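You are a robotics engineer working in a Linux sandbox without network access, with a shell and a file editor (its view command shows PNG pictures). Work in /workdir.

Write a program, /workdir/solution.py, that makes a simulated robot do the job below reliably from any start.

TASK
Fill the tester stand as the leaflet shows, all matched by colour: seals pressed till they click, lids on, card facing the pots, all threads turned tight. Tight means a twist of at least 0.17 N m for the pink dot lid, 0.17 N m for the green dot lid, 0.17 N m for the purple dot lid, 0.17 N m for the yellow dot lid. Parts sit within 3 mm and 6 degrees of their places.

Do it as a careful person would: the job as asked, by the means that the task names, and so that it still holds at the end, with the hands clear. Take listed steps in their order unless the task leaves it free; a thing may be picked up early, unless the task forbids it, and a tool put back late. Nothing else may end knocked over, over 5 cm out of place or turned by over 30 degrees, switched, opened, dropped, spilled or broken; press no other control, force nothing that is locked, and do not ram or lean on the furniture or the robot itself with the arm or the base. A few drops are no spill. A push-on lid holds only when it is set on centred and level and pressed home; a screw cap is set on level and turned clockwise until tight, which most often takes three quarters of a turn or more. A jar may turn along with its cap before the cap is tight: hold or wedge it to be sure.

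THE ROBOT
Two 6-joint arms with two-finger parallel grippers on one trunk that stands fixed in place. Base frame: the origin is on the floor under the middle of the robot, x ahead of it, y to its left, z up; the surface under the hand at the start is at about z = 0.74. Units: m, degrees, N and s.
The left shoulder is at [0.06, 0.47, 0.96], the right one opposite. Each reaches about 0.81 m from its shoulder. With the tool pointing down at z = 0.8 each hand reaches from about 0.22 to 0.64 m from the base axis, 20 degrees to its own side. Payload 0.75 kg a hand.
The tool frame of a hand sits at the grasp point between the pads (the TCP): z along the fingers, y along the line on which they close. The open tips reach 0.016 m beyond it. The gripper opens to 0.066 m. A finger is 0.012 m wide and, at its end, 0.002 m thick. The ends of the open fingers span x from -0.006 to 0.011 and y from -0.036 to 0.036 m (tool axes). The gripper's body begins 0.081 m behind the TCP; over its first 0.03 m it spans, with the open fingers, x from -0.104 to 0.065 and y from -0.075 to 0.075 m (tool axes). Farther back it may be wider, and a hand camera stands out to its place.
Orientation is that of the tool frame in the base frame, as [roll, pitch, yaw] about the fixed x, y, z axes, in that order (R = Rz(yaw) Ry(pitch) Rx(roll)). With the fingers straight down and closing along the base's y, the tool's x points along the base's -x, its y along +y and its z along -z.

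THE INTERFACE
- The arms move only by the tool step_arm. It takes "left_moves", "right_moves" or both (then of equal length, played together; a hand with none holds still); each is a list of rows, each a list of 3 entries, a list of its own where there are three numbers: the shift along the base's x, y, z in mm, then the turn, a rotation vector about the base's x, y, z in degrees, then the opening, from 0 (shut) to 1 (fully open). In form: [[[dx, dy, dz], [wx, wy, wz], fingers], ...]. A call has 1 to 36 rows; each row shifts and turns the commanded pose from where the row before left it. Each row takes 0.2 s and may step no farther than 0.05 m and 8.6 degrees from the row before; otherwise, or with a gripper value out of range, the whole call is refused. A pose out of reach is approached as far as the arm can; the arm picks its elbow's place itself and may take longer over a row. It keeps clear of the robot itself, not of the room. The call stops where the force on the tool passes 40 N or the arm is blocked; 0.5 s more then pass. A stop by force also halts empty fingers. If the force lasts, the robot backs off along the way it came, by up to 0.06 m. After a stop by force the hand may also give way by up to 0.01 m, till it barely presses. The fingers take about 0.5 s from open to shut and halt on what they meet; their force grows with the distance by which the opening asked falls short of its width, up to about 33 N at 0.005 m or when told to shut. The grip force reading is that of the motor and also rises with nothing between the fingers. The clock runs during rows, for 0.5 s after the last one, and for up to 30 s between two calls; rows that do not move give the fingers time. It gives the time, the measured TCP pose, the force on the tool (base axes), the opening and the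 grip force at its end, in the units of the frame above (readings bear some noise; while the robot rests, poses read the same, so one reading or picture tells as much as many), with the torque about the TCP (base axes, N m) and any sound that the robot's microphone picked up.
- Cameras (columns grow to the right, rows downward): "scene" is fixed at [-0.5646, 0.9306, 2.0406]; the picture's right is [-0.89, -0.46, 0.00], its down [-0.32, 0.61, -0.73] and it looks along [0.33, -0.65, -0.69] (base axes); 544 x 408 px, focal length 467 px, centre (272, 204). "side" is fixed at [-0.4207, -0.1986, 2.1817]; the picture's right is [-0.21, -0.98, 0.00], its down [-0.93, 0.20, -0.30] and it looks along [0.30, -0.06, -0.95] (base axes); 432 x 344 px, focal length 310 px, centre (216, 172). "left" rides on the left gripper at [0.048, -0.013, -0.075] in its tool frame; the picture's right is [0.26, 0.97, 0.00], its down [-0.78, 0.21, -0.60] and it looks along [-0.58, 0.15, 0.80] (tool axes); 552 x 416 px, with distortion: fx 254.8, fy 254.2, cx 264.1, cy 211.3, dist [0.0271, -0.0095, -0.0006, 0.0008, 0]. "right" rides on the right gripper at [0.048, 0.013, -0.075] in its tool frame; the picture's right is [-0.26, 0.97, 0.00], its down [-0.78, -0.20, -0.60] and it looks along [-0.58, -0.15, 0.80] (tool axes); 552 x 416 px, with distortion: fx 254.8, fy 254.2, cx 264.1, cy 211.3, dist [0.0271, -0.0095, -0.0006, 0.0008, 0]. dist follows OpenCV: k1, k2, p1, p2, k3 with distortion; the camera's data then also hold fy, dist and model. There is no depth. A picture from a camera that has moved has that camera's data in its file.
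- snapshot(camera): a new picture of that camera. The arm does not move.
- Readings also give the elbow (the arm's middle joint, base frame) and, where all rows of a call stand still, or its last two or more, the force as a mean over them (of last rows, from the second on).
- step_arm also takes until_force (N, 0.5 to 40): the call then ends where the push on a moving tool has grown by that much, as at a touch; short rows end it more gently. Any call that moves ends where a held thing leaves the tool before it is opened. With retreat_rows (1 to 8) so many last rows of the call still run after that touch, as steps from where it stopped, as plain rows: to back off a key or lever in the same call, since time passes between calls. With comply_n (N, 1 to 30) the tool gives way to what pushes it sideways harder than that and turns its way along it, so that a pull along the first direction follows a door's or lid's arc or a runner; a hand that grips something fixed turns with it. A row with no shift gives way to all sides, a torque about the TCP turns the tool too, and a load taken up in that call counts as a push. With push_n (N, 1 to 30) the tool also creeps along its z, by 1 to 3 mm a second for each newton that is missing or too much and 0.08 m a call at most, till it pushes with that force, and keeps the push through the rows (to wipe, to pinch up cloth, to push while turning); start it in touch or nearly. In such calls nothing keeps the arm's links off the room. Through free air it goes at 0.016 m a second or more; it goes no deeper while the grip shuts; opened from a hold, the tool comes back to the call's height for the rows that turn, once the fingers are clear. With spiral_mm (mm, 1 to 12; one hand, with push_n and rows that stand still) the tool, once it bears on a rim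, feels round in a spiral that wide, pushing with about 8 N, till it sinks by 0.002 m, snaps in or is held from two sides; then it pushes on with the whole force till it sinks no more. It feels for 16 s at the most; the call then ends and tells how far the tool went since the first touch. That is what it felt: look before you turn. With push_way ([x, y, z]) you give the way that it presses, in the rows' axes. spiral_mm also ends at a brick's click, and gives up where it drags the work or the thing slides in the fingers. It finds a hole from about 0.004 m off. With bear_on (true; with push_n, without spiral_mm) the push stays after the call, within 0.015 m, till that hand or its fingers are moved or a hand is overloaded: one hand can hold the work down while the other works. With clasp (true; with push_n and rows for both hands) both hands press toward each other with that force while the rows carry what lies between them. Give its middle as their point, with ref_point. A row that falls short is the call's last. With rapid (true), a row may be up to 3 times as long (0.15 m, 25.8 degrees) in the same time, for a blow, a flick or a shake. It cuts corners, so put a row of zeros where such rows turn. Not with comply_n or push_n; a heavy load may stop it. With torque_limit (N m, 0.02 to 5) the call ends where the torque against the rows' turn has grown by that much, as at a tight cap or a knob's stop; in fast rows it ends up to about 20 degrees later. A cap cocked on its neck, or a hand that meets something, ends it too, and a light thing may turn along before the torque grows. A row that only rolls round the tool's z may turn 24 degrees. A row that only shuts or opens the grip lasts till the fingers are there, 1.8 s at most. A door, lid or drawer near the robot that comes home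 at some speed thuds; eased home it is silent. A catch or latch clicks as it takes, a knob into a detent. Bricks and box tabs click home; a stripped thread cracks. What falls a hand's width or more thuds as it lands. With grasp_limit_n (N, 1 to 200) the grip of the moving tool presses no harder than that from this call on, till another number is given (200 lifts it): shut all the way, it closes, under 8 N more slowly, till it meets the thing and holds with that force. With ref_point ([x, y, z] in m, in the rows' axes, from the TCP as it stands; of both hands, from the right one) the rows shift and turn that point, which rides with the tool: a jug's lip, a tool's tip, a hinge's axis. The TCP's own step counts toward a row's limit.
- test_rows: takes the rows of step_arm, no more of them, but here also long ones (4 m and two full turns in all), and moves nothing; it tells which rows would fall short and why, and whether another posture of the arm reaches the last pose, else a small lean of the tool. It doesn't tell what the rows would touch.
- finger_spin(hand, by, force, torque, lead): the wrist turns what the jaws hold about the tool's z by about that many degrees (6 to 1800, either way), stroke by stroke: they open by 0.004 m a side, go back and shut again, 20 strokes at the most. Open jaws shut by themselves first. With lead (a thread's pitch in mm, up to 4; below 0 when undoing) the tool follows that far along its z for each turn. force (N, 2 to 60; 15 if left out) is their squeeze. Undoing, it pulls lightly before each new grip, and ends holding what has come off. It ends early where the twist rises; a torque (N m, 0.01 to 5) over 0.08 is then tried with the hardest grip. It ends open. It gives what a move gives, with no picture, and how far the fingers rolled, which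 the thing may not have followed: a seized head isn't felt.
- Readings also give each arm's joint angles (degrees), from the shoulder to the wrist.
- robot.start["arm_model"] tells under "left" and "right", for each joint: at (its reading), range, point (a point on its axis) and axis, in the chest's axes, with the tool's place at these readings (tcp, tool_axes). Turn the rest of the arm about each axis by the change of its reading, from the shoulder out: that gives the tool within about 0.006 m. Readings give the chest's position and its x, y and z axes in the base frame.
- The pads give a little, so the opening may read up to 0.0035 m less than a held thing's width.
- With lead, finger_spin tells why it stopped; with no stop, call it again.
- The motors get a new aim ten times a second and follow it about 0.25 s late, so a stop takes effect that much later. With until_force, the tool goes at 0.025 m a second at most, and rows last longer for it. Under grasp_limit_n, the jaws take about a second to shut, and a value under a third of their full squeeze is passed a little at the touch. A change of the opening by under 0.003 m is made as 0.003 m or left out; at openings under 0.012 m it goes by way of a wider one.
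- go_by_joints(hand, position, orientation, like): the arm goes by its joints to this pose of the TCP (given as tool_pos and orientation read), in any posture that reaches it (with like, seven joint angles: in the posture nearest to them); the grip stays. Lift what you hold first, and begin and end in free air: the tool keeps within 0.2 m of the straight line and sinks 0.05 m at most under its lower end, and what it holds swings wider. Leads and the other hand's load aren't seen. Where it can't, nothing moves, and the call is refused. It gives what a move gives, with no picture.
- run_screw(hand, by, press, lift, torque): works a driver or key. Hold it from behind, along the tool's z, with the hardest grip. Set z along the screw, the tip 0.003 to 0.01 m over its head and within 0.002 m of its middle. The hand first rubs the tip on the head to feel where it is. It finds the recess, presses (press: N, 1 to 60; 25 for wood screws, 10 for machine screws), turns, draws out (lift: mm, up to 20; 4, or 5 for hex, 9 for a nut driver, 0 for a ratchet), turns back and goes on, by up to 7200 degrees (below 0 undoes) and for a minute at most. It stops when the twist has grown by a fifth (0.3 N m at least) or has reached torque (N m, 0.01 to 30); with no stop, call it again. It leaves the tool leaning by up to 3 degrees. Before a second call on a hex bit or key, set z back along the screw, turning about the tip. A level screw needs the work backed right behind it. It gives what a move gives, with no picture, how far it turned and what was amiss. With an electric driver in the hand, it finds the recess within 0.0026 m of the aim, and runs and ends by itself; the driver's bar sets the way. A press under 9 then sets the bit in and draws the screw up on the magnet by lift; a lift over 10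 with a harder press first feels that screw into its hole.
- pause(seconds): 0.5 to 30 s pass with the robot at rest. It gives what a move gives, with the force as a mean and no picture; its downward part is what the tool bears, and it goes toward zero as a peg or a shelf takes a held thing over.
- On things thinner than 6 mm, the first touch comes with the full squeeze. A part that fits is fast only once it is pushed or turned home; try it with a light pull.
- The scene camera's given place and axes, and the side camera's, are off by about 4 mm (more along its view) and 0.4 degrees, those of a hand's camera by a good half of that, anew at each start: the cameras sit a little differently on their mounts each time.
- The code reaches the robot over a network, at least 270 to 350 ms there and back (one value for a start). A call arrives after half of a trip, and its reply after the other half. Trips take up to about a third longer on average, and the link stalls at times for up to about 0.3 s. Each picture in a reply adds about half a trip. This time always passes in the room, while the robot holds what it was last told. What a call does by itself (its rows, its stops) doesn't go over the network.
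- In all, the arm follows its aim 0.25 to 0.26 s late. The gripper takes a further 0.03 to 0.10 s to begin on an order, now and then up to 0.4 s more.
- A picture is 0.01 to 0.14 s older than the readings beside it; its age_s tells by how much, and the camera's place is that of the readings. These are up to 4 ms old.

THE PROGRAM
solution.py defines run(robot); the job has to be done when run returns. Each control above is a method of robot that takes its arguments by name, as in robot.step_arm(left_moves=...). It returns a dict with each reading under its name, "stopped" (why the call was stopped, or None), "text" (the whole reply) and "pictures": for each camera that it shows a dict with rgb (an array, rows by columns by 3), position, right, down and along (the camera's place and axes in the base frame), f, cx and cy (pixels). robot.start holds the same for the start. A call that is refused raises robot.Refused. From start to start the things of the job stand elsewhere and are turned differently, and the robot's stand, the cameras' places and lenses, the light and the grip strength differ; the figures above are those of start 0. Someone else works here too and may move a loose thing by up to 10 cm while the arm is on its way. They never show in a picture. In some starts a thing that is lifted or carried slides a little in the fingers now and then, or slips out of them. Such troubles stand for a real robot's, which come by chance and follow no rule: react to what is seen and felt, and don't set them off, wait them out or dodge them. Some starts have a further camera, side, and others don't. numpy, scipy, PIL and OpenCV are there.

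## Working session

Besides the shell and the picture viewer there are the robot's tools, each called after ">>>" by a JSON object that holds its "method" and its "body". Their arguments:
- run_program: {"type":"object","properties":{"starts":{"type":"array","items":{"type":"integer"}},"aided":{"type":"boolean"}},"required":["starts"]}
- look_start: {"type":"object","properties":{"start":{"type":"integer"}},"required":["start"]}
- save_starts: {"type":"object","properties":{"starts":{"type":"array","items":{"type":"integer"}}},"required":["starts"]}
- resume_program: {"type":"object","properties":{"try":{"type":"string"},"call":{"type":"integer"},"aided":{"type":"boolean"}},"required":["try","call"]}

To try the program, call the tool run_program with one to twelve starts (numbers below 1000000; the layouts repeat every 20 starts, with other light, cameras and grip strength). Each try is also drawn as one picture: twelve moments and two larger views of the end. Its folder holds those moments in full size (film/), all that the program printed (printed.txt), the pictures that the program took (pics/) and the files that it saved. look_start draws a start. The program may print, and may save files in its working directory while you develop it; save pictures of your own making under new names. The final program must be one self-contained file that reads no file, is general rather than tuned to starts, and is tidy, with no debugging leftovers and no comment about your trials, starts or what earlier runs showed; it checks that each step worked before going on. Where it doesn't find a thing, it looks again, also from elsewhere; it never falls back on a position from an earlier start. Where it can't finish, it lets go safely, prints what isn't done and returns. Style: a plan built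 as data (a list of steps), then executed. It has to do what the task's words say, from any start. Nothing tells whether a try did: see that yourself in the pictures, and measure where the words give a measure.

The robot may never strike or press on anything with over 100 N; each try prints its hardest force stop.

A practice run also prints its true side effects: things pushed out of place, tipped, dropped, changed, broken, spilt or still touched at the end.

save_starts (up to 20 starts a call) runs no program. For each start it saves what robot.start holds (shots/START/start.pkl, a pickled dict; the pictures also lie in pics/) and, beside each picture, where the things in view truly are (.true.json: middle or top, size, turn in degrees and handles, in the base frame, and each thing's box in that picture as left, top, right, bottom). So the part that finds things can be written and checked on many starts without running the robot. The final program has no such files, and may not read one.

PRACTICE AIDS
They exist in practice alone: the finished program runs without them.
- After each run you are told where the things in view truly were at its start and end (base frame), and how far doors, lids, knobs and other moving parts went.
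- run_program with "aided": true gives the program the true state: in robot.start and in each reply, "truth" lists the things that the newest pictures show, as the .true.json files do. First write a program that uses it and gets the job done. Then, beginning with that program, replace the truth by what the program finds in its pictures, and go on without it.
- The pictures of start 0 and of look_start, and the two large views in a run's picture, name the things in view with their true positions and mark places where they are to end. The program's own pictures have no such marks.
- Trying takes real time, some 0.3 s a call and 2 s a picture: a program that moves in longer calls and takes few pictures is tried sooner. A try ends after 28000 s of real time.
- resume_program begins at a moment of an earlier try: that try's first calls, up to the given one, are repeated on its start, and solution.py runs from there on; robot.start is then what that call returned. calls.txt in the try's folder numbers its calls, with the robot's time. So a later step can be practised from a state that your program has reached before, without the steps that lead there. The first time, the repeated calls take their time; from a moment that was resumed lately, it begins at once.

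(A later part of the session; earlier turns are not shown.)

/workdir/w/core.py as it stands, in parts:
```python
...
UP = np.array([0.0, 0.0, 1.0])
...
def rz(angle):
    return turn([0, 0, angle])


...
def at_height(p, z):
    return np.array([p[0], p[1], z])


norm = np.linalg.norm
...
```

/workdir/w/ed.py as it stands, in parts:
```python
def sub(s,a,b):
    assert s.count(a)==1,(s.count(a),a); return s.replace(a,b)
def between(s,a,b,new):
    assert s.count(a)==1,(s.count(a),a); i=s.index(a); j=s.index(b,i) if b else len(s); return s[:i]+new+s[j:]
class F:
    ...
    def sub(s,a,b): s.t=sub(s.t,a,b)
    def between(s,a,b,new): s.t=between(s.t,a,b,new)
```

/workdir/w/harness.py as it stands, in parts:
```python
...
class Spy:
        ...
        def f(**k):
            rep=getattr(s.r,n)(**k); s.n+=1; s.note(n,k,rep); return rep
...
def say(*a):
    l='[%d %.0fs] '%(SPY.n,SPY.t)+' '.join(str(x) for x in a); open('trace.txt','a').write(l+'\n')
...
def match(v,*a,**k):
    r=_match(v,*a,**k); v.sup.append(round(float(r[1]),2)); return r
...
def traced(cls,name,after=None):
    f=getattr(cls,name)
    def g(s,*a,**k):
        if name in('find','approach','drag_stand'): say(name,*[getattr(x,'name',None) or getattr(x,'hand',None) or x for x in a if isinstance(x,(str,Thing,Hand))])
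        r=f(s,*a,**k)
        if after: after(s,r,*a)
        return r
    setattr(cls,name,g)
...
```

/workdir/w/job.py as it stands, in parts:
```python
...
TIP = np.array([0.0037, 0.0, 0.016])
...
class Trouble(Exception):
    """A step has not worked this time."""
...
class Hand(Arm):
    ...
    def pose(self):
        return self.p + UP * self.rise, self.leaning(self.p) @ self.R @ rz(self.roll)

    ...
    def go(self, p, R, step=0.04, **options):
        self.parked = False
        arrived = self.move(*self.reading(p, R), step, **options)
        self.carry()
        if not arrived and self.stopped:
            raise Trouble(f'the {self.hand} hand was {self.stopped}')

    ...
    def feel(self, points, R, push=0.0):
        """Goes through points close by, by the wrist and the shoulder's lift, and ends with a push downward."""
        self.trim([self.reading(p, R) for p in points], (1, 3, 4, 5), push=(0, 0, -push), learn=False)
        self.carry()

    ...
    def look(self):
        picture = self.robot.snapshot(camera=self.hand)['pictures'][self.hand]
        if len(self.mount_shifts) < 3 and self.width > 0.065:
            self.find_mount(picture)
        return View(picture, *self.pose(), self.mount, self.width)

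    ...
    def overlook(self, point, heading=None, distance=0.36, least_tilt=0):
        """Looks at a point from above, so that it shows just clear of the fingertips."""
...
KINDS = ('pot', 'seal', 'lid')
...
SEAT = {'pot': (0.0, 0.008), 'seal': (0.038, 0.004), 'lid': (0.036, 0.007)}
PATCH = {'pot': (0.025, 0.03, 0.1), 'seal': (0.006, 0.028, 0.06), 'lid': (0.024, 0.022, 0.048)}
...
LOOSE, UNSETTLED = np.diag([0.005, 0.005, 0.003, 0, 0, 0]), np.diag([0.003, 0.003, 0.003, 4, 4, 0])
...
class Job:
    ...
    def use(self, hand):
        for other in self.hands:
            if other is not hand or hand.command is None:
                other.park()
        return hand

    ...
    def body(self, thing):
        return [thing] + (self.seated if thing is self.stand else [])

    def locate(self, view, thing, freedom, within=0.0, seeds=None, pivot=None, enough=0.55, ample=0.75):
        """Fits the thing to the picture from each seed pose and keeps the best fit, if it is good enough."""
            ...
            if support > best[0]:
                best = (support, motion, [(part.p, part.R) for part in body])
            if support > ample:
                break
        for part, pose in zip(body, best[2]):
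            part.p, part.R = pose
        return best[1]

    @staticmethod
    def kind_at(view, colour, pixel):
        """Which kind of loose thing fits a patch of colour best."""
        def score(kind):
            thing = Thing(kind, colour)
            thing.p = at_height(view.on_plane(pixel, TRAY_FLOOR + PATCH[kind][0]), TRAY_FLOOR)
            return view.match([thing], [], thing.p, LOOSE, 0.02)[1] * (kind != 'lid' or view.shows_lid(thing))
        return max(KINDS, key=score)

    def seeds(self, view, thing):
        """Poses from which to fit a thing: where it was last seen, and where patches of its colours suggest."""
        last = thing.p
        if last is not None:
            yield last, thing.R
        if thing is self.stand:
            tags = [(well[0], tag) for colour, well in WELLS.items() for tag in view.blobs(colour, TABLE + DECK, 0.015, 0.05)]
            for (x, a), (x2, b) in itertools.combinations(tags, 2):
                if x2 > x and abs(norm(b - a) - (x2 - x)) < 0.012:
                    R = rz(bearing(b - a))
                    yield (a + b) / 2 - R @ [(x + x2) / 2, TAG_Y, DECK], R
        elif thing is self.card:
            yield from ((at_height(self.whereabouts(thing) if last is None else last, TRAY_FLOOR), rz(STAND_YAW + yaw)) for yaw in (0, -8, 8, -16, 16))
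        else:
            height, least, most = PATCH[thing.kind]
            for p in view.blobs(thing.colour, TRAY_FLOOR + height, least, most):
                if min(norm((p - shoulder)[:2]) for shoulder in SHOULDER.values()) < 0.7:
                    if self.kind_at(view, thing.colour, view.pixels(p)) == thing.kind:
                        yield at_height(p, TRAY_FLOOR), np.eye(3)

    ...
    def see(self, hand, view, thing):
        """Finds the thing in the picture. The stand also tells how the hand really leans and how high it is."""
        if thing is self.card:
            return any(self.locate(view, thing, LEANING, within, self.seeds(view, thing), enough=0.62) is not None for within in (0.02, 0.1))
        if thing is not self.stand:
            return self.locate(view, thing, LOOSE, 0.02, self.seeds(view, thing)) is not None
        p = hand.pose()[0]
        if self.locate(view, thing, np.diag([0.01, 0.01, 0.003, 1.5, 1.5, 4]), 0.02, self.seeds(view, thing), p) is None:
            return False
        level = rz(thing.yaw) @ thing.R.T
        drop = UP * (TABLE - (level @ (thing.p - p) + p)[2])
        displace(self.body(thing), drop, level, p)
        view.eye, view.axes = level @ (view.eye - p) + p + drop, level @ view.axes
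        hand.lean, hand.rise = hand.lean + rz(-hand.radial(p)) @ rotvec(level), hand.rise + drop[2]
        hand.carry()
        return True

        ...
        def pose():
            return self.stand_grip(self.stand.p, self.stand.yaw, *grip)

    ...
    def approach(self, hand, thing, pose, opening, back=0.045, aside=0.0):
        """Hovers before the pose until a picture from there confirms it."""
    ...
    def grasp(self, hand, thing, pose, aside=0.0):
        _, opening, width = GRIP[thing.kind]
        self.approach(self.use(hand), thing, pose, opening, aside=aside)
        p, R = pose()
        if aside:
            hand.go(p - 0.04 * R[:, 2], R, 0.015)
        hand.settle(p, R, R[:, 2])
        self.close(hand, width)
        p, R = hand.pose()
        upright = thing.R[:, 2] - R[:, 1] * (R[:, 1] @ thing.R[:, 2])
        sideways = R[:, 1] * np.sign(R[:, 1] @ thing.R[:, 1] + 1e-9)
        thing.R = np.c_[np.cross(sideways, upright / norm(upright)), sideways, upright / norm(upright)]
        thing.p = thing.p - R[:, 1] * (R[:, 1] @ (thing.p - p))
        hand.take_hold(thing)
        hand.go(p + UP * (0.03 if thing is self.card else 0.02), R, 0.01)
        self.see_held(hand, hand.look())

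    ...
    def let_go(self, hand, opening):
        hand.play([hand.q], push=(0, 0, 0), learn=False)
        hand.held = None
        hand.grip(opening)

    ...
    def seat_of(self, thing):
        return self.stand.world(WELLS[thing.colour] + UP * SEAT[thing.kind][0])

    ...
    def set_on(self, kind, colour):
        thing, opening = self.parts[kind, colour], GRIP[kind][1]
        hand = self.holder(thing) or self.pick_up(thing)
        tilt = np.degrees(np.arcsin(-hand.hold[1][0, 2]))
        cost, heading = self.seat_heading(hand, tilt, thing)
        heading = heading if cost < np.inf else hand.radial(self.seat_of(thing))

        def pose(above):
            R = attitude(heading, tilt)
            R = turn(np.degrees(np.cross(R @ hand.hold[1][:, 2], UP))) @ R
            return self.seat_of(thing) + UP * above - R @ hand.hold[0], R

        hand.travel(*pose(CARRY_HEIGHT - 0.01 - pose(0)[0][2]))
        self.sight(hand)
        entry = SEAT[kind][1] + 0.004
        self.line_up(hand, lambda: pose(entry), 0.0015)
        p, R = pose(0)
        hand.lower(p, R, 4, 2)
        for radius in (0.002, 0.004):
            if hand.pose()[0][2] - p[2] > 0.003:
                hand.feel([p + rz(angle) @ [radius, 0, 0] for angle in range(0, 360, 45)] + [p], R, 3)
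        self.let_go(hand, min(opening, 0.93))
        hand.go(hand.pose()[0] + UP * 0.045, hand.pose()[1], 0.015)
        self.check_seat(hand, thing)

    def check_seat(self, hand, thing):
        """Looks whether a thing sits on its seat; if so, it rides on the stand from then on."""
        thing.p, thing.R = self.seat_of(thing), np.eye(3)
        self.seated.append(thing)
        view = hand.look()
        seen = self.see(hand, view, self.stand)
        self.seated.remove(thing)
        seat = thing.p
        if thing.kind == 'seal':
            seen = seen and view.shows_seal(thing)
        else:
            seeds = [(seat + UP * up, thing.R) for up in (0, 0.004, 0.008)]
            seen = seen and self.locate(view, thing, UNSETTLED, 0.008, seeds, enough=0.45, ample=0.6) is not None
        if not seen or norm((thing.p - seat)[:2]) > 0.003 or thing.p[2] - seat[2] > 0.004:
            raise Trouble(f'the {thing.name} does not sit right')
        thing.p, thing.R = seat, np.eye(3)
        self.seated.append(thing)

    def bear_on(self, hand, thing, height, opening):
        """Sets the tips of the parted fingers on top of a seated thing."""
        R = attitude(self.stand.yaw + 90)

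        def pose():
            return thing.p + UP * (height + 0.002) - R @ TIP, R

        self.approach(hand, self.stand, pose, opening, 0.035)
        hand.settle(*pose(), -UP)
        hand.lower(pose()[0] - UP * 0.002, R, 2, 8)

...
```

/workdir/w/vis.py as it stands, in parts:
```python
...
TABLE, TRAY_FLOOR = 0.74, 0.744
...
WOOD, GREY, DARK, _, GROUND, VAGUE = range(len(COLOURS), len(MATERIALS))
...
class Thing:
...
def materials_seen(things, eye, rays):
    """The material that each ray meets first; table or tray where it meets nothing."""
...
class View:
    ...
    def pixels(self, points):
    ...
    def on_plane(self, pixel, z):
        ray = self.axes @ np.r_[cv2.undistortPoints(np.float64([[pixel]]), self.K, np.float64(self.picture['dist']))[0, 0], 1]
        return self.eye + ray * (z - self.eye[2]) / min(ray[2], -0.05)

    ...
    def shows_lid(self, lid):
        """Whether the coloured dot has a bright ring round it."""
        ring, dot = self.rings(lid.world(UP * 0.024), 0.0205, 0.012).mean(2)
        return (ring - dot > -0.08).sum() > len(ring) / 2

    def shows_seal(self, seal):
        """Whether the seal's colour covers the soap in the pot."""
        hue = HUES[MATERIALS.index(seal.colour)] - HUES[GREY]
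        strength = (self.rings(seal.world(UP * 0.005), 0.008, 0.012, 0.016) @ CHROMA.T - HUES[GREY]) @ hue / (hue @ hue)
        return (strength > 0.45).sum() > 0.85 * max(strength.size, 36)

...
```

```bash
cd /workdir/w; cat harness.py e12.py cfg.py mk.sh ed.py; echo ------; cat vd.py sv.py lg.py t1.py t5.py
```

```text
# ======== dev harness
import pickle, time, traceback, os
np.set_printoptions(precision=4, suppress=True, linewidth=200)
class Spy:
    def __init__(s,r): s.r=r; s.start=r.start; s.tr={}; s.n=0; s.t=0; s.Refused=r.Refused; s.log=[]; s.note('start',{},r.start)
    def note(s,n,k,rep):
        s.t=rep.get('time_s',s.t); s.log.append((n,{a:b for a,b in k.items() if not a.endswith('moves')},{a:b for a,b in rep.items() if a not in('pictures','text')}))
        for t in rep.get('truth',[]): s.tr[t['name']]=t
        if n not in('snapshot','start'):
            for l in rep['text'].split('\n'):
                if l and not l.startswith(('left','right','time_s','chest')): say('  >>',l[:200])
    def __getattr__(s,n):
        def f(**k):
            rep=getattr(s.r,n)(**k); s.n+=1; s.note(n,k,rep); return rep
        return f
LOG=[]; SPY=None
def say(*a):
    l='[%d %.0fs] '%(SPY.n,SPY.t)+' '.join(str(x) for x in a); open('trace.txt','a').write(l+'\n')
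def tname(t): return {'stand':'tester stand','card':'header card'}.get(t.kind) or t.name.replace(' lid',' dot lid')
HT={'pot':.042,'seal':.016,'lid':.024,'card':.1,'stand':.028}
def tpos(t):
    r=SPY.tr.get(tname(t)); return r and (np.array(r['centre'])-[0,0,HT[t.kind]/2],r['yaw'],r['tilt'])
def mm(v): return str(np.round(np.asarray(v)*1e3,1).tolist()).replace(' ','')
VIEWS=[]
_look=Hand.look
def look(h):
    v=_look(h); v.n=SPY.n; v.hand=h.hand; v.fits=[]; v.pose=h.pose(); v.width=h.width; v.mount=h.mount; v.truth=dict(SPY.tr); VIEWS.append(v); return v
Hand.look=look
_match=View.match
def match(v,*a,**k):
    r=_match(v,*a,**k); v.sup.append(round(float(r[1]),2)); return r
View.match=match
_locate=Job.locate
def locate(j,v,t,*a,**k):
    v.sup=[]; before=t.p; st={o.name:(o.p,o.R) for o in j.others()}; eye=(v.eye,v.axes); r=_locate(j,v,t,*a,**k); T=tpos(t)
    v.fits.append((t.name,st,{o.name:(o.p,o.R) for o in j.others()},[o.name for o in j.body(t)],eye))
    say(' ',v.hand[0],'see',t.name,v.sup[:8],'NO' if r is None else 'd%s tilt%.1f'%(mm(t.p-before) if before is not None else '',np.degrees(np.arccos(min(1,t.R[2,2]))))+(' err%s'%mm(t.p-T[0]) if T else '')+(' yaw%.1f'%wrap(t.yaw-T[1]) if T and t.kind in('stand','card') else ''))
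    return r
Job.locate=locate
def traced(cls,name,after=None):
    f=getattr(cls,name)
    def g(s,*a,**k):
        if name in('find','approach','drag_stand'): say(name,*[getattr(x,'name',None) or getattr(x,'hand',None) or x for x in a if isinstance(x,(str,Thing,Hand))])
        r=f(s,*a,**k)
        if after: after(s,r,*a)
        return r
    setattr(cls,name,g)
def errs(h): return '%s lean%s roll%.1f rise%.1f'%(h.hand,h.lean.round(1),h.roll,h.rise*1e3)
traced(Job,'find'); traced(Job,'find_roll',lambda s,r,h:say(errs(h),mm(h.mount_shifts))); traced(Job,'drag_stand',lambda s,r:say('stand',s.stand.p,round(s.stand.yaw),'true',tpos(s.stand)))
traced(Job,'approach',lambda s,r,h,*a:say('  q',h.q.round(0),errs(h)))
traced(Hand,'settle',lambda h,r,p,R,w:say('  settled off',mm(h.pose()[0]-p)))
traced(Job,'wiggle') if 0 else None
traced(Job,'see_held',lambda s,r,h,v:say('  held',mm(h.hold[0]),'w',h.width))
traced(Job,'let_go',lambda s,r,h,o:say('  z %.4f'%h.pose()[0][2]))
_t=Job.tighten
def tighten(j,h,l):
    try: _t(j,h,l)
    finally: say('  twists',np.round(getattr(j,'twists',[]),2),'idle',np.round(h.idle_twists,2))
Job.tighten=tighten
traced(Job,'check_card',lambda s,r,h:say('  card',mm(s.twists[0]),s.twists[1].round(1)))
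PLAYS=[]; _play=Arm.play
def play(a,path,*x,**k):
    q0,b0,w0=a.q,a.bias,a.way; r=_play(a,path,*x,**k); PLAYS.append(dict(n=SPY.n,hand=a.hand,q0=q0,want=path[-1],last=path[-2] if len(path)>1 else q0,rows=len(path),q=a.q,bias=b0,way0=w0,way=a.way,push=a.push,ok=r)); return r
Arm.play=play

_ft=Job.free_table
def ft(j,g):
    r=_ft(j,g); j.free=r; return r
Job.free_table=ft
def cb(j,r):
    im=cv2.resize(np.uint8(j.free)*200,None,fx=2,fy=2,interpolation=cv2.INTER_NEAREST); u=lambda x,y:(int((y+.36)/.002),int((x-.16)/.002))
    cv2.rectangle(im,u(r[0]-.055,r[1]-.15),u(r[0]+.055,r[1]+.15),100); cv2.imwrite('free.png',im[::-1,::-1]); say('berth',r)
traced(Job,'choose_berth',cb)
def dump():
    pickle.dump(PLAYS,open('plays.pkl','wb'))
    pickle.dump([{k:getattr(v,k) for k in('picture','n','hand','fits','pose','width','mount','truth')} for v in VIEWS],open('views.pkl','wb')); pickle.dump(SPY.log,open('log.pkl','wb'))

def state(job):
    T={t.name:(t.p,t.R) for t in job.others()}
    H=[{k:(v.name if isinstance(v,Thing) else v) for k,v in h.__dict__.items() if k!='robot'} for h in job.hands]
    return dict(T=T,H=H,seated=[t.name for t in job.seated],berth=job.berth)
def restore(job,st):
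    A={t.name:t for t in (job.stand,job.card,*job.parts.values())}
    for n,p in st['T'].items(): A[n].p,A[n].R=p
    for h,d in zip(job.hands,st['H']): h.__dict__.update(d); h.held=A.get(h.held)
    job.seated=[A[n] for n in st['seated']]; job.berth=st['berth']
def report(job):
    s=SPY.tr.get('tester stand'); o=[]
    for t in (*job.parts.values(),job.card):
        T=tpos(t)
        if T and t in job.seated or t is job.card:
            d=(T[0]-[*s['centre'][:2],.74])@rz(s['yaw'])-(SLOT if t is job.card else WELLS[t.colour]); o.append('%s%s t%d'%(t.name[:2]+t.kind[0],str(np.round(d*1e3).astype(int).tolist()).replace(' ',''),T[2]))
    return ' '.join(o)
def mkplan(colours=COLOURS):
    return ([('survey',),('bring_stand',)]+[('set_on','pot',c) for c in colours]+[s for c in colours for s in (('set_on','seal',c),('press_seal',c))]
      +[s for c in colours for s in (('set_on','lid',c),('screw_on',c))]+[('insert_card',)])
def run(robot):
    global SPY
    SPY=Spy(robot); job=Job(SPY); cfg={}; exec(open('/workdir/w/cfg.py').read(),cfg); first=0
    if cfg.get('resume') and robot.start['time_s']>1:
        run_,call=cfg['resume']; first,st=pickle.load(open(f'/workdir/runs/{run_}/states.pkl','rb'))[call]; restore(job,st); first=cfg.get('first',first); SPY.n=call; SPY.log=SPY.log*(call+1)
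    states={}
    try:
        for k,step in list(enumerate(mkplan(cfg.get('colours',COLOURS))))[first:cfg.get('stop')]:
            states[SPY.n]=(k,state(job)); say('=====',k,*step)
            for attempt in range(4):
                try: getattr(job,step[0])(*step[1:]); break
                except Trouble as t:
                    say('TROUBLE',t); print(step,t)
                    job.recover()
            else: break
    except Exception: say(traceback.format_exc()); print(traceback.format_exc()[-200:])
    pickle.dump(states,open('states.pkl','wb')); dump(); say(report(job)) if SPY.tr else 0; print(SPY.n,report(job) if SPY.tr else '')

cd /workdir/w; cat core.py arm.py vis.py job.py harness.py e12.py > ../solution.py; python -c "import sys; sys.path.insert(0,\"/workdir\"); import solution"; date
def sub(s,a,b):
    assert s.count(a)==1,(s.count(a),a); return s.replace(a,b)
def between(s,a,b,new):
    assert s.count(a)==1,(s.count(a),a); i=s.index(a); j=s.index(b,i) if b else len(s); return s[:i]+new+s[j:]
class F:
    def __init__(s,n): s.n=n; s.t=open(n).read()
    def __enter__(s): return s
    def __exit__(s,e,*a):
        if e is None: open(s.n,'w').write(s.t)
    def sub(s,a,b): s.t=sub(s.t,a,b)
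    def between(s,a,b,new): s.t=between(s.t,a,b,new)
------
# offline helpers
import sys,pickle,time
exec(open('/workdir/w/core.py').read()); exec(open('/workdir/w/vis.py').read())
from truth import truth
np.set_printoptions(precision=4, suppress=True, linewidth=200)
def rpy(v): return Rotation.from_euler('xyz',v,degrees=True).as_matrix()
def camR(p): return Rotation.from_matrix(np.c_[p['right'],p['down'],p['along']]).as_matrix()
def views(run):
    L=pickle.load(open(f'/workdir/runs/{run}/log.pkl','rb')); out=[]; last={}; T={}
    for i,(tag,c,r) in enumerate(L):
        last.update({k:v for k,v in r.items() if k!='pictures'})
        for t in r.get('truth',[]): T[t['name']]=t
        for h,p in r.get('pictures',{}).items():
            if h in('left','right') and h+'_tool_pos' in last: out.append((h,p,dict(last),dict(T),i))
    return out
H={'pot':.042,'seal':.016,'lid':.024,'card':.1,'stand':.028}
def things(T):
    out={}
    for n,t in T.items():
        w=n.split(); k=w[-1]
        if k not in H: continue
        th=Thing(k,w[0] if w[0] in COLOURS else None); th.p=np.array(t['centre'],float)-[0,0,H[k]/2]; th.R=rz(t['yaw'])
        if k=='card': th.R=th.R@turn([-t['tilt'],0,0]); th.p=np.array(t['centre'],float)-th.R[:,2]*.05
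        out[th.name]=th
    return out
def calibrate(pic,h,w):
    t,R=nominal_mount(h); v=View(pic,np.zeros(3),np.eye(3),(t,R),None); pairs=finger_edges(w)
    n=v.normals(pairs); st=np.full((len(pairs),3),-.6); g=np.arange(-7,7.1,1)*1e-3
    s=v.slide(pairs[:,0],n,st,np.array([[x,y,z] for x in g for y in g for z in g[::2]]))
    m,sup=v.fit(lambda sh,sp:(pairs[:,0]+s+sh,n,st),np.zeros(3),np.eye(6)[:,:3]*.003)
    return -(s+m[:3]),sup
def overlay(v,body,others,S=2,mask=True):
    im=cv2.resize(np.ascontiguousarray(v.picture['rgb'][:,:,::-1]),None,fx=S,fy=S,interpolation=cv2.INTER_CUBIC)
    if mask:
        for c in cv2.findContours(np.uint8(v.clear>0),cv2.RETR_LIST,cv2.CHAIN_APPROX_SIMPLE)[0]: cv2.polylines(im,[(c*S).astype(np.int32)],True,(255,255,0),1)
    P,n,st=v.edges(body,others)
    if len(P):
        f,s=v.search(P,n,st,2); px=v.pixels(P); ok=(s>.2)&(norm(f-px,axis=1)<1.3)
        for q,o in zip(px,ok): cv2.circle(im,tuple(((q+.5)*S*16-8).round().astype(int).tolist()),14,(255,0,0) if o else (0,0,255),-1,cv2.LINE_AA,4)
    return im
def sheet(ims,cols,out='/workdir/w/a.png'):
    ims=list(ims)
    while len(ims)%cols: ims.append(np.zeros_like(ims[0]))
    cv2.imwrite(out,np.vstack([np.hstack(ims[i:i+cols]) for i in range(0,len(ims),cols)]))
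import glob
def load(run):
    run='/workdir/runs/%03d_start%s'%(int(run.split('_')[0]),run.split('_')[1]); out={}
    for d in pickle.load(open(run+'/views.pkl','rb')):
        v=View(d['picture'],*d['pose'],d['mount'],d['width']); v.__dict__.update({k:d[k] for k in d if k!='picture'}); out[v.n]=v
    return out
def mk(name,pose):
    w=name.split(); t=Thing(w[-1],w[0] if len(w)>1 else None); t.p,t.R=pose; return t
def show(v,S=1,mask=False):
    if not v.fits: im=cv2.resize(np.ascontiguousarray(v.picture['rgb'][:,:,::-1]),None,fx=S,fy=S)
    else:
        name,st,en,body,eye=v.fits[-1]; v.eye,v.axes=eye; names={n for f in v.fits for n in f[3]}; T={n:mk(n,p) for n,p in en.items()}
        im=overlay(v,[T[n] for n in names if n in T] or list(T.values())[:1],[t for n,t in T.items() if n not in names],S,mask)
    cv2.putText(im,f'{v.n}{v.hand[0]}',(4,16),0,.6,(0,255,255),2); return im
from vd import *
# sv.py cols scale run:n,n,n ...
cols,S=int(sys.argv[1]),float(sys.argv[2]); ims=[]
for a in sys.argv[3:]:
    run,ns=a.split(':'); V=load(run); ims+=[show(V[int(n)],S) for n in ns.split(',')]
sheet(ims,cols)
import pickle,sys,numpy as np
run=sys.argv[1]; run='/workdir/runs/%03d_start%s'%(int(run.split('_')[0]),run.split('_')[1]); h=sys.argv[2]; a,b=int(sys.argv[3]),int(sys.argv[4]); L=pickle.load(open(run+'/log.pkl','rb'))
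for i in range(a,min(b+1,len(L))):
    n,k,r=L[i]
    if h+'_tool_pos' not in r: print(i,n); continue
    o=''
    for nm in sys.argv[5:]:
        for t in r.get('truth',[]):
            if t['name']==nm: o+=' %s y%d t%d'%(t['centre'],t['yaw'],t['tilt'])
    print(i,'%.0f'%r['time_s'],str(r[h+'_tool_pos']).replace(' ',''),str(r[h+'_orientation']).replace(' ',''),'w%.1f'%(r[h+'_gripper_width']*1e3),'F',np.round(r[h+'_wrist_force']).astype(int).tolist(),r[h+'_torque'][2],r['stopped'] or '',r.get('heard') or '',o)
from vd import *
# rival test on survey pictures
PATCH = {'pot': (0.025, 0.03, 0.1), 'seal': (0.006, 0.028, 0.06), 'lid': (0.024, 0.022, 0.048)}
LOOSE=np.diag([0.005, 0.005, 0.003, 0, 0, 0])
for run,ns in (('18_10',(12,14,16,27,104,174)),('18_17',(12,23,25,27,135,138,146)),('18_1',(12,))):
    V=load(run)
    for n in ns:
        if n not in V: continue
        v=V[n]; T=things(v.truth); o=[]
        for c in COLOURS:
            for b in v.blobs(c,TRAY_FLOOR+.015,.022,.1):
                near=min([t for t in T.values() if t.colour==c],key=lambda t:norm((t.p-b)[:2])); s=[]
                for k in PATCH:
                    t=Thing(k,c); t.p=at_height(v.on_plane(v.pixels(b),TRAY_FLOOR+PATCH[k][0]),TRAY_FLOOR)
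                    s.append(round(float(v.match([t],[],t.p,LOOSE,.02)[1]*(k!="lid" or v.shows_lid(t))),2))
                o.append('%s:%s%s'%(c[:2],near.kind if norm((near.p-b)[:2])<.025 else '-',s))
        print(run,n,' '.join(o).replace(', ',' ').replace('0.','.'))
from vd import *
import collections
LOOSE=np.diag([0.005, 0.005, 0.003, 0, 0, 0]); S=collections.defaultdict(list)
for run in sys.argv[1:]:
    for n,v in load(run).items():
        for name,st,en,body,eye in v.fits[:1]:
            if name in('stand','card') or name not in st or abs(st[name][0][2]-.744)>.006 or (v.width<.02 or .045<v.width<.052): continue
            T=things(v.truth); 
            if T[name].p[2]>.75: continue
            v.eye,v.axes=eye; t=mk(name,st[name]); s=v.match([t],[mk(k,p) for k,p in st.items() if k!=name],t.p,LOOSE,.02)[1]
            S[name].append(round(float(s),2))
            if s<.7: print(run,n,name,s,(t.p-T[name].p)*1e3)
for k in sorted(S): print(k,sorted(S[k])[:12])
```

```bash
cd /workdir/w; python t1.py; ls ../runs | tail -12; cat ../runs/020_start10/trace.txt | cut -c1-170 | tail -70
```

```text
18_10 12 pi:pot[.93 .36 .0] pi:-[.45 .67 .59] pi:-[.39 .44 .62] gr:pot[.85 .59 .42] pu:pot[1.0 .38 .0] ye:pot[.56 .36 .27] ye:-[.21 .24 .33]
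18_10 14 pi:pot[.9 .35 .0] pi:-[.49 .72 .69] pi:-[.41 .41 .6] gr:pot[.99 .56 .42] pu:pot[1.0 .35 .0] ye:pot[.57 .3 .23] ye:-[.22 .26 .38]
18_10 16 pi:pot[1.0 .48 .37] pi:-[.18 .35 .55] pi:-[.35 .48 .61] pi:-[.46 .76 .58] gr:pot[.72 .37 .0] gr:-[.19 .3 .33] pu:pot[1.0 .35 .36] pu:-[.34 .41 .34] ye:pot[.89 .33 .0]
18_10 27 pi:lid[.12 .34 1.0] pi:seal[.1 1.0 .0] gr:seal[.12 1.0 .0] gr:lid[.11 .35 1.0] pu:lid[.49 .58 1.0] pu:seal[.31 .76 .0] ye:seal[.08 1.0 .0] ye:lid[.06 .34 1.0]
18_10 104 pi:seal[.1 1.0 .0] pi:-[.22 .43 .43] gr:lid[.16 1.0 1.0] pu:seal[.02 .33 .0] pu:-[.49 .7 .65]
18_10 174 pi:lid[.07 1.0 1.0] gr:-[.14 .61 1.0] gr:-[.58 .57 .53] pu:lid[.06 .31 .0] pu:-[.49 .59 .76] ye:lid[.1 .82 1.0]
18_17 12 pi:pot[1.0 .56 .55] pi:-[.15 .32 .41] pi:-[.27 .64 .58] gr:pot[1.0 .38 .37] gr:-[.24 .42 .67] pu:pot[.99 .67 .47] ye:pot[.99 .59 .36]
18_17 23 pi:lid[.13 .37 1.0] pi:seal[.16 1.0 .0] gr:lid[.15 .45 1.0] pu:lid[.08 .35 1.0] pu:seal[.15 1.0 .0] ye:seal[.17 1.0 .0] ye:lid[.13 .42 1.0]
18_17 25 pi:lid[.11 .36 1.0] pi:seal[.16 1.0 .0] gr:lid[.16 .43 1.0] pu:lid[.1 .32 1.0] pu:seal[.16 1.0 .0] ye:seal[.18 1.0 .0] ye:lid[.13 .41 1.0]
18_17 27 pi:lid[.23 .6 1.0] pi:seal[.25 1.0 .0] pi:-[.13 .65 .53] gr:seal[.12 1.0 .0] pu:lid[.1 .35 1.0] pu:seal[.13 1.0 .0] pu:pot[.67 .4 .71] ye:seal[.21 1.0 .0] ye:-[.19 .45 .57]
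18_17 135 pi:lid[.19 1.0 1.0] gr:seal[.12 .53 .0] pu:seal[.11 .71 .0] ye:seal[.09 .89 .0] ye:lid[.13 .5 1.0]
18_17 138 pi:lid[.15 .34 1.0] gr:seal[.24 1.0 .0] gr:lid[.24 .53 1.0] pu:lid[.16 .34 1.0] pu:-[.15 .26 .18] pu:seal[.13 1.0 .0] ye:-[.17 .21 .26] ye:pot[.94 .41 .38] ye:seal[.15 1.0 .0] ye:lid[.09 .35 1.0]
18_17 146 pi:lid[.12 .36 1.0] pi:pot[.6 .38 .67] gr:seal[.16 1.0 .0] gr:lid[.14 .42 1.0] gr:pot[.42 .29 .0] pu:lid[.08 .33 1.0] pu:-[.5 .4 .48] pu:seal[.44 .78 .0] pu:pot[.99 .42 .45] pu:-[.33 .57 .64] ye:-[.15 .27 .37] ye:pot[.81 .47 .39] ye:seal[.22 .99 .0] ye:lid[.12 .36 1.0] ye:-[.83 .12 .0]
18_1 12 pi:pot[1.0 .47 .38] pi:-[.37 .68 .53] gr:pot[.89 .35 .0] pu:pot[1.0 .37 .35] ye:pot[.96 .39 .0] ye:-[.15 .29 .33]
016_start10
017_start1
017_start10
017_start17
018_start1
018_start10
018_start17
019_start10
020_start1
020_start10
020_start17
020_start7
[161 246s]   r see stand [0.66, 0.03] d[0.0,0.1,-0.5] tilt0.4 err[4.3,-3.6,-0.5] yaw0.9
[161 246s]   r see pink seal [0.38, 0.2, 0.2, 0.18, 0.18, 0.0, 0.0, 0.11] NO
[161 246s]   held [6.6,-0.1,24.4] w 0.0128
[163 249s]   r see stand [0.65, 0.08] d[0.4,0.0,-0.4] tilt0.2 err[4.6,-3.0,-0.4] yaw1.1
[163 249s]   r see pink seal [0.58, 0.0, 0.56, 0.51, 0.27, 0.09, 0.02, 0.22] d[-0.1,-0.1,-0.3] tilt0.4 err[3.3,-4.0,0.2]
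[163 249s]   held [6.8,-0.1,24.6] w 0.0128
[167 256s]   z 0.8151
[169 257s]   r see stand [0.57] d[-0.7,-0.5,0.5] tilt0.4 err[3.8,-3.7,0.5] yaw0.6
[169 257s]   r see pink seal [0.51, 0.64] d[-1.7,-3.5,3.5] tilt0.4 err[2.2,-6.0,3.8]
[169 257s] TROUBLE the pink seal does not sit right
[171 262s]   z 0.8601
[173 267s] approach left pink seal
[176 271s]   l see pink seal [0.74, 0.26, 0.22, 0.17] d[-6.5,8.6,0.5] tilt0.4 err[-4.3,2.7,4.3]
[178 273s]   l see pink seal [0.47, 0.16, 0.19, 0.17, 0.04] NO
[178 273s] find pink seal
[181 277s]   l see pink seal [0.36, 0.16, 0.28, 0.3, 0.16, 0.56, 1.0] NO
[183 279s]   l see pink seal [0.0, 0.13, 0.25, 0.27] NO
[185 282s]   l see pink seal [0.0] NO
[187 284s]   l see pink seal [0.0, 0.24, 0.33, 0.58] NO
[189 287s]   l see pink seal [0.0] NO
[191 289s]   l see pink seal [0.0] NO
[193 292s]   l see pink seal [0.0] NO
[195 295s]   l see pink seal [0.0] NO
[198 300s]   r see pink seal [0.0, 0.08, 0.33, 1.0] NO
[200 302s]   r see pink seal [0.0] NO
[203 308s]   l see pink seal [0.0] NO
[206 313s]   r see pink seal [0.0, 0.1, 0.35, 1.0] NO
[208 315s]   r see pink seal [0.0] NO
[210 318s]   r see pink seal [0.0, 0.15, 0.32, 1.0] NO
[210 318s] TROUBLE the pink seal is nowhere to be seen
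[212 321s]   z 1.0072
[213 323s] approach left pink seal
[216 327s]   l see pink seal [0.44, 0.17, 0.19, 0.13, 0.02] NO
[216 327s] find pink seal
[219 330s]   l see pink seal [0.36, 0.14, 0.26, 0.35, 0.12, 0.54, 1.0] NO
[221 333s]   l see pink seal [0.0, 0.13, 0.25, 0.22, 0.11] NO
[223 336s]   l see pink seal [0.0] NO
[225 338s]   l see pink seal [0.0] NO
[227 341s]   l see pink seal [0.0] NO
[229 343s]   l see pink seal [0.0] NO
[231 346s]   l see pink seal [0.0] NO
[233 349s]   l see pink seal [0.0] NO
[236 354s]   r see pink seal [0.0, 0.09, 0.33, 1.0] NO
[238 356s]   r see pink seal [0.0] NO
[241 362s]   l see pink seal [0.0] NO
[244 367s]   r see pink seal [0.0, 0.11, 0.3, 1.0] NO
[246 369s]   r see pink seal [0.0] NO
[248 371s]   r see pink seal [0.0, 0.15, 0.31, 1.0] NO
[248 371s] TROUBLE the pink seal is nowhere to be seen
[250 375s]   z 1.0081
[251 376s] approach left pink seal
[254 381s]   l see pink seal [0.4, 0.14, 0.2, 0.24, 0.0] NO
[254 381s] find pink seal
[257 384s]   l see pink seal [0.36, 0.14, 0.26, 0.35, 0.15, 0.56, 1.0] NO
[259 386s]   l see pink seal [0.0, 0.14, 0.22, 0.23] NO
[261 389s]   l see pink seal [0.0] NO
[263 392s]   l see pink seal [0.0, 0.2, 0.27, 0.44, 0.0] NO
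[265 394s]   l see pink seal [0.0] NO
[267 396s]   l see pink seal [0.0] NO
[269 399s]   l see pink seal [0.0] NO
[271 402s]   l see pink seal [0.0] NO
[274 407s]   r see pink seal [0.0, 0.09, 0.27, 1.0] NO
[276 409s]   r see pink seal [0.0] NO
[279 415s]   l see pink seal [0.0] NO
[282 420s]   r see pink seal [0.0, 0.13, 0.34, 1.0] NO
[284 422s]   r see pink seal [0.0] NO
[286 425s]   r see pink seal [0.0, 0.13, 0.31, 1.0] NO
[286 425s] TROUBLE the pink seal is nowhere to be seen
[288 428s]   z 1.0064
[288 428s] pip[1,-1,0] t0 grp[0,0,0] t0 pup[1,1,0] t0 yep[0,0,0] t0 cac[-295,183,-8] t3
```

```bash
cd /workdir/w; time python t5.py 20_10 20_17 20_1 20_7 18_10 18_17 18_1 2>&1 | tail -40; cat ../runs/019_start10/calls.txt | tail -5; ls ../runs/019_start10
```

```text
20_10 72 green pot 0.03731343283582089 [-58.2708   5.9481  -0.276 ]
18_17 135 yellow seal 0.0 [ 0.3676 -0.7669  0.8257]
18_17 138 yellow seal 0.0 [ 0.3676 -0.7669  0.8257]
18_17 143 yellow seal 0.30434782608695654 [-156.0671  126.864    -0.1867]
green pot [0.04, 0.8, 0.85, 0.87, 0.87]
green seal [0.94, 1.0, 1.0, 1.0, 1.0, 1.0, 1.0, 1.0, 1.0, 1.0]
pink lid [1.0, 1.0]
pink pot [0.93, 0.94, 0.94, 0.97, 0.98, 0.98, 0.98]
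pink seal [0.97, 1.0, 1.0, 1.0, 1.0, 1.0, 1.0]
purple pot [0.91, 0.93, 0.93, 0.95]
yellow lid [1.0, 1.0]
yellow pot [0.91, 0.92, 0.93, 0.95, 0.96, 0.99, 1.0]
yellow seal [0.0, 0.0, 0.3, 0.76, 0.94, 1.0]
344 540.5 s step_arm
345 542.8 s step_arm
346 544.6 s step_arm
347 548.3 s step_arm
348 548.7 s snapshot
calls.txt
film
film.png
log.pkl
pics
plays.pkl
printed.txt
solution.py
states.pkl
trace.txt
views.pkl
real	0m10.609s
user	0m8.675s
sys	0m1.493s
```

```bash
cd /workdir/w; cat > p.py <<'EOF'
from ed import *
with F('job.py') as f:
    f.between("    @staticmethod\n    def kind_at","    def seeds",'''    def kind_at(self, view, colour, point):
        """Which kind of loose thing, if any, fits a patch of colour."""
        if self.stand.p is not None and materials_seen(self.body(self.stand), view.eye, point[None] - view.eye)[0] != GROUND:
            return None
        for kind in reversed(KINDS[1:] + KINDS[:1]) if 0 else ('lid', 'seal', 'pot'):
            thing = Thing(kind, colour)
            thing.p = at_height(view.on_plane(view.pixels(point), TRAY_FLOOR + PATCH[kind][0]), TRAY_FLOOR)
            if view.match([thing], [], thing.p, LOOSE, 0.02)[1] > (0.7 if kind == 'pot' else 0.8) and (kind != 'lid' or view.shows_lid(thing)):
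                return kind

'''.replace("reversed(KINDS[1:] + KINDS[:1]) if 0 else ",""))
    f.sub("self.kind_at(view, thing.colour, view.pixels(p)) == thing.kind","self.kind_at(view, thing.colour, p) == thing.kind")
    f.sub("return self.locate(view, thing, LOOSE, 0.02, self.seeds(view, thing)) is not None","return self.locate(view, thing, LOOSE, 0.02, self.seeds(view, thing), enough=0.65, ample=0.8) is not None")
    f.sub("""        self.approach(self.use(hand), thing, pose, opening, aside=aside)
        p, R = pose()
""","""        self.approach(self.use(hand), self.stand if thing in self.seated else thing, pose, opening, aside=aside)
        self.seated = [other for other in self.seated if other is not thing]
        p, R = pose()
""")
    f.between("        for radius in (0.002, 0.004):","    def bear_on",'''        for radius in (0.002, 0.004):
            if hand.pose()[0][2] - p[2] > 0.003:
                hand.feel([p + rz(angle) @ [radius, 0, 0] for angle in range(0, 360, 45)] + [p], R, 3)
        if hand.pose()[0][2] - p[2] > SEAT[kind][1] * 0.5 + 0.002:
            raise Trouble(f'the {thing.name} does not go down')
        self.let_go(hand, min(opening, 0.93))
        thing.p, thing.R = self.seat_of(thing), np.eye(3)
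        self.seated.append(thing)
        hand.go(hand.pose()[0] + UP * 0.045, hand.pose()[1], 0.015)
        if not (self.sits(hand, hand.look(), thing) or self.sits(hand, hand.overlook(thing.p, distance=0.22), thing)):
            raise Trouble(f'the {thing.name} does not sit right')

    def sits(self, hand, view, thing):
        """Whether the picture shows the thing on its seat."""
        if not (view and self.see(hand, view, self.stand)):
            return False
        if thing.kind == 'seal':
            return view.shows_seal(thing)
        seat = self.seat_of(thing)
        seeds = [(seat + UP * up, np.eye(3)) for up in (0, 0.004, 0.008)]
        if self.locate(view, thing, UNSETTLED, 0.008, seeds, enough=0.45, ample=0.6) is None:
            return False
        if norm((thing.p - seat)[:2]) > 0.003 or thing.p[2] - seat[2] > 0.004:
            return False
        thing.p, thing.R = seat, np.eye(3)
        return True

''')
EOF
python p.py; cat > p.py <<'EOF'
from ed import *
with F('harness.py') as f:
    f.sub("traced(Job,'wiggle') if 0 else None\n","traced(Job,'bear_on',lambda s,r,h,t,height,o:say('  contact %.1f'%(1e3*(h.pose()[0]+h.pose()[1]@TIP-t.p)[2]-1e3*height)))\ntraced(Job,'sits',lambda s,r,h,v,t:say('  sits',r))\n")
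EOF
python p.py; sh mk.sh
```

```text
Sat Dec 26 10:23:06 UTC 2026
```

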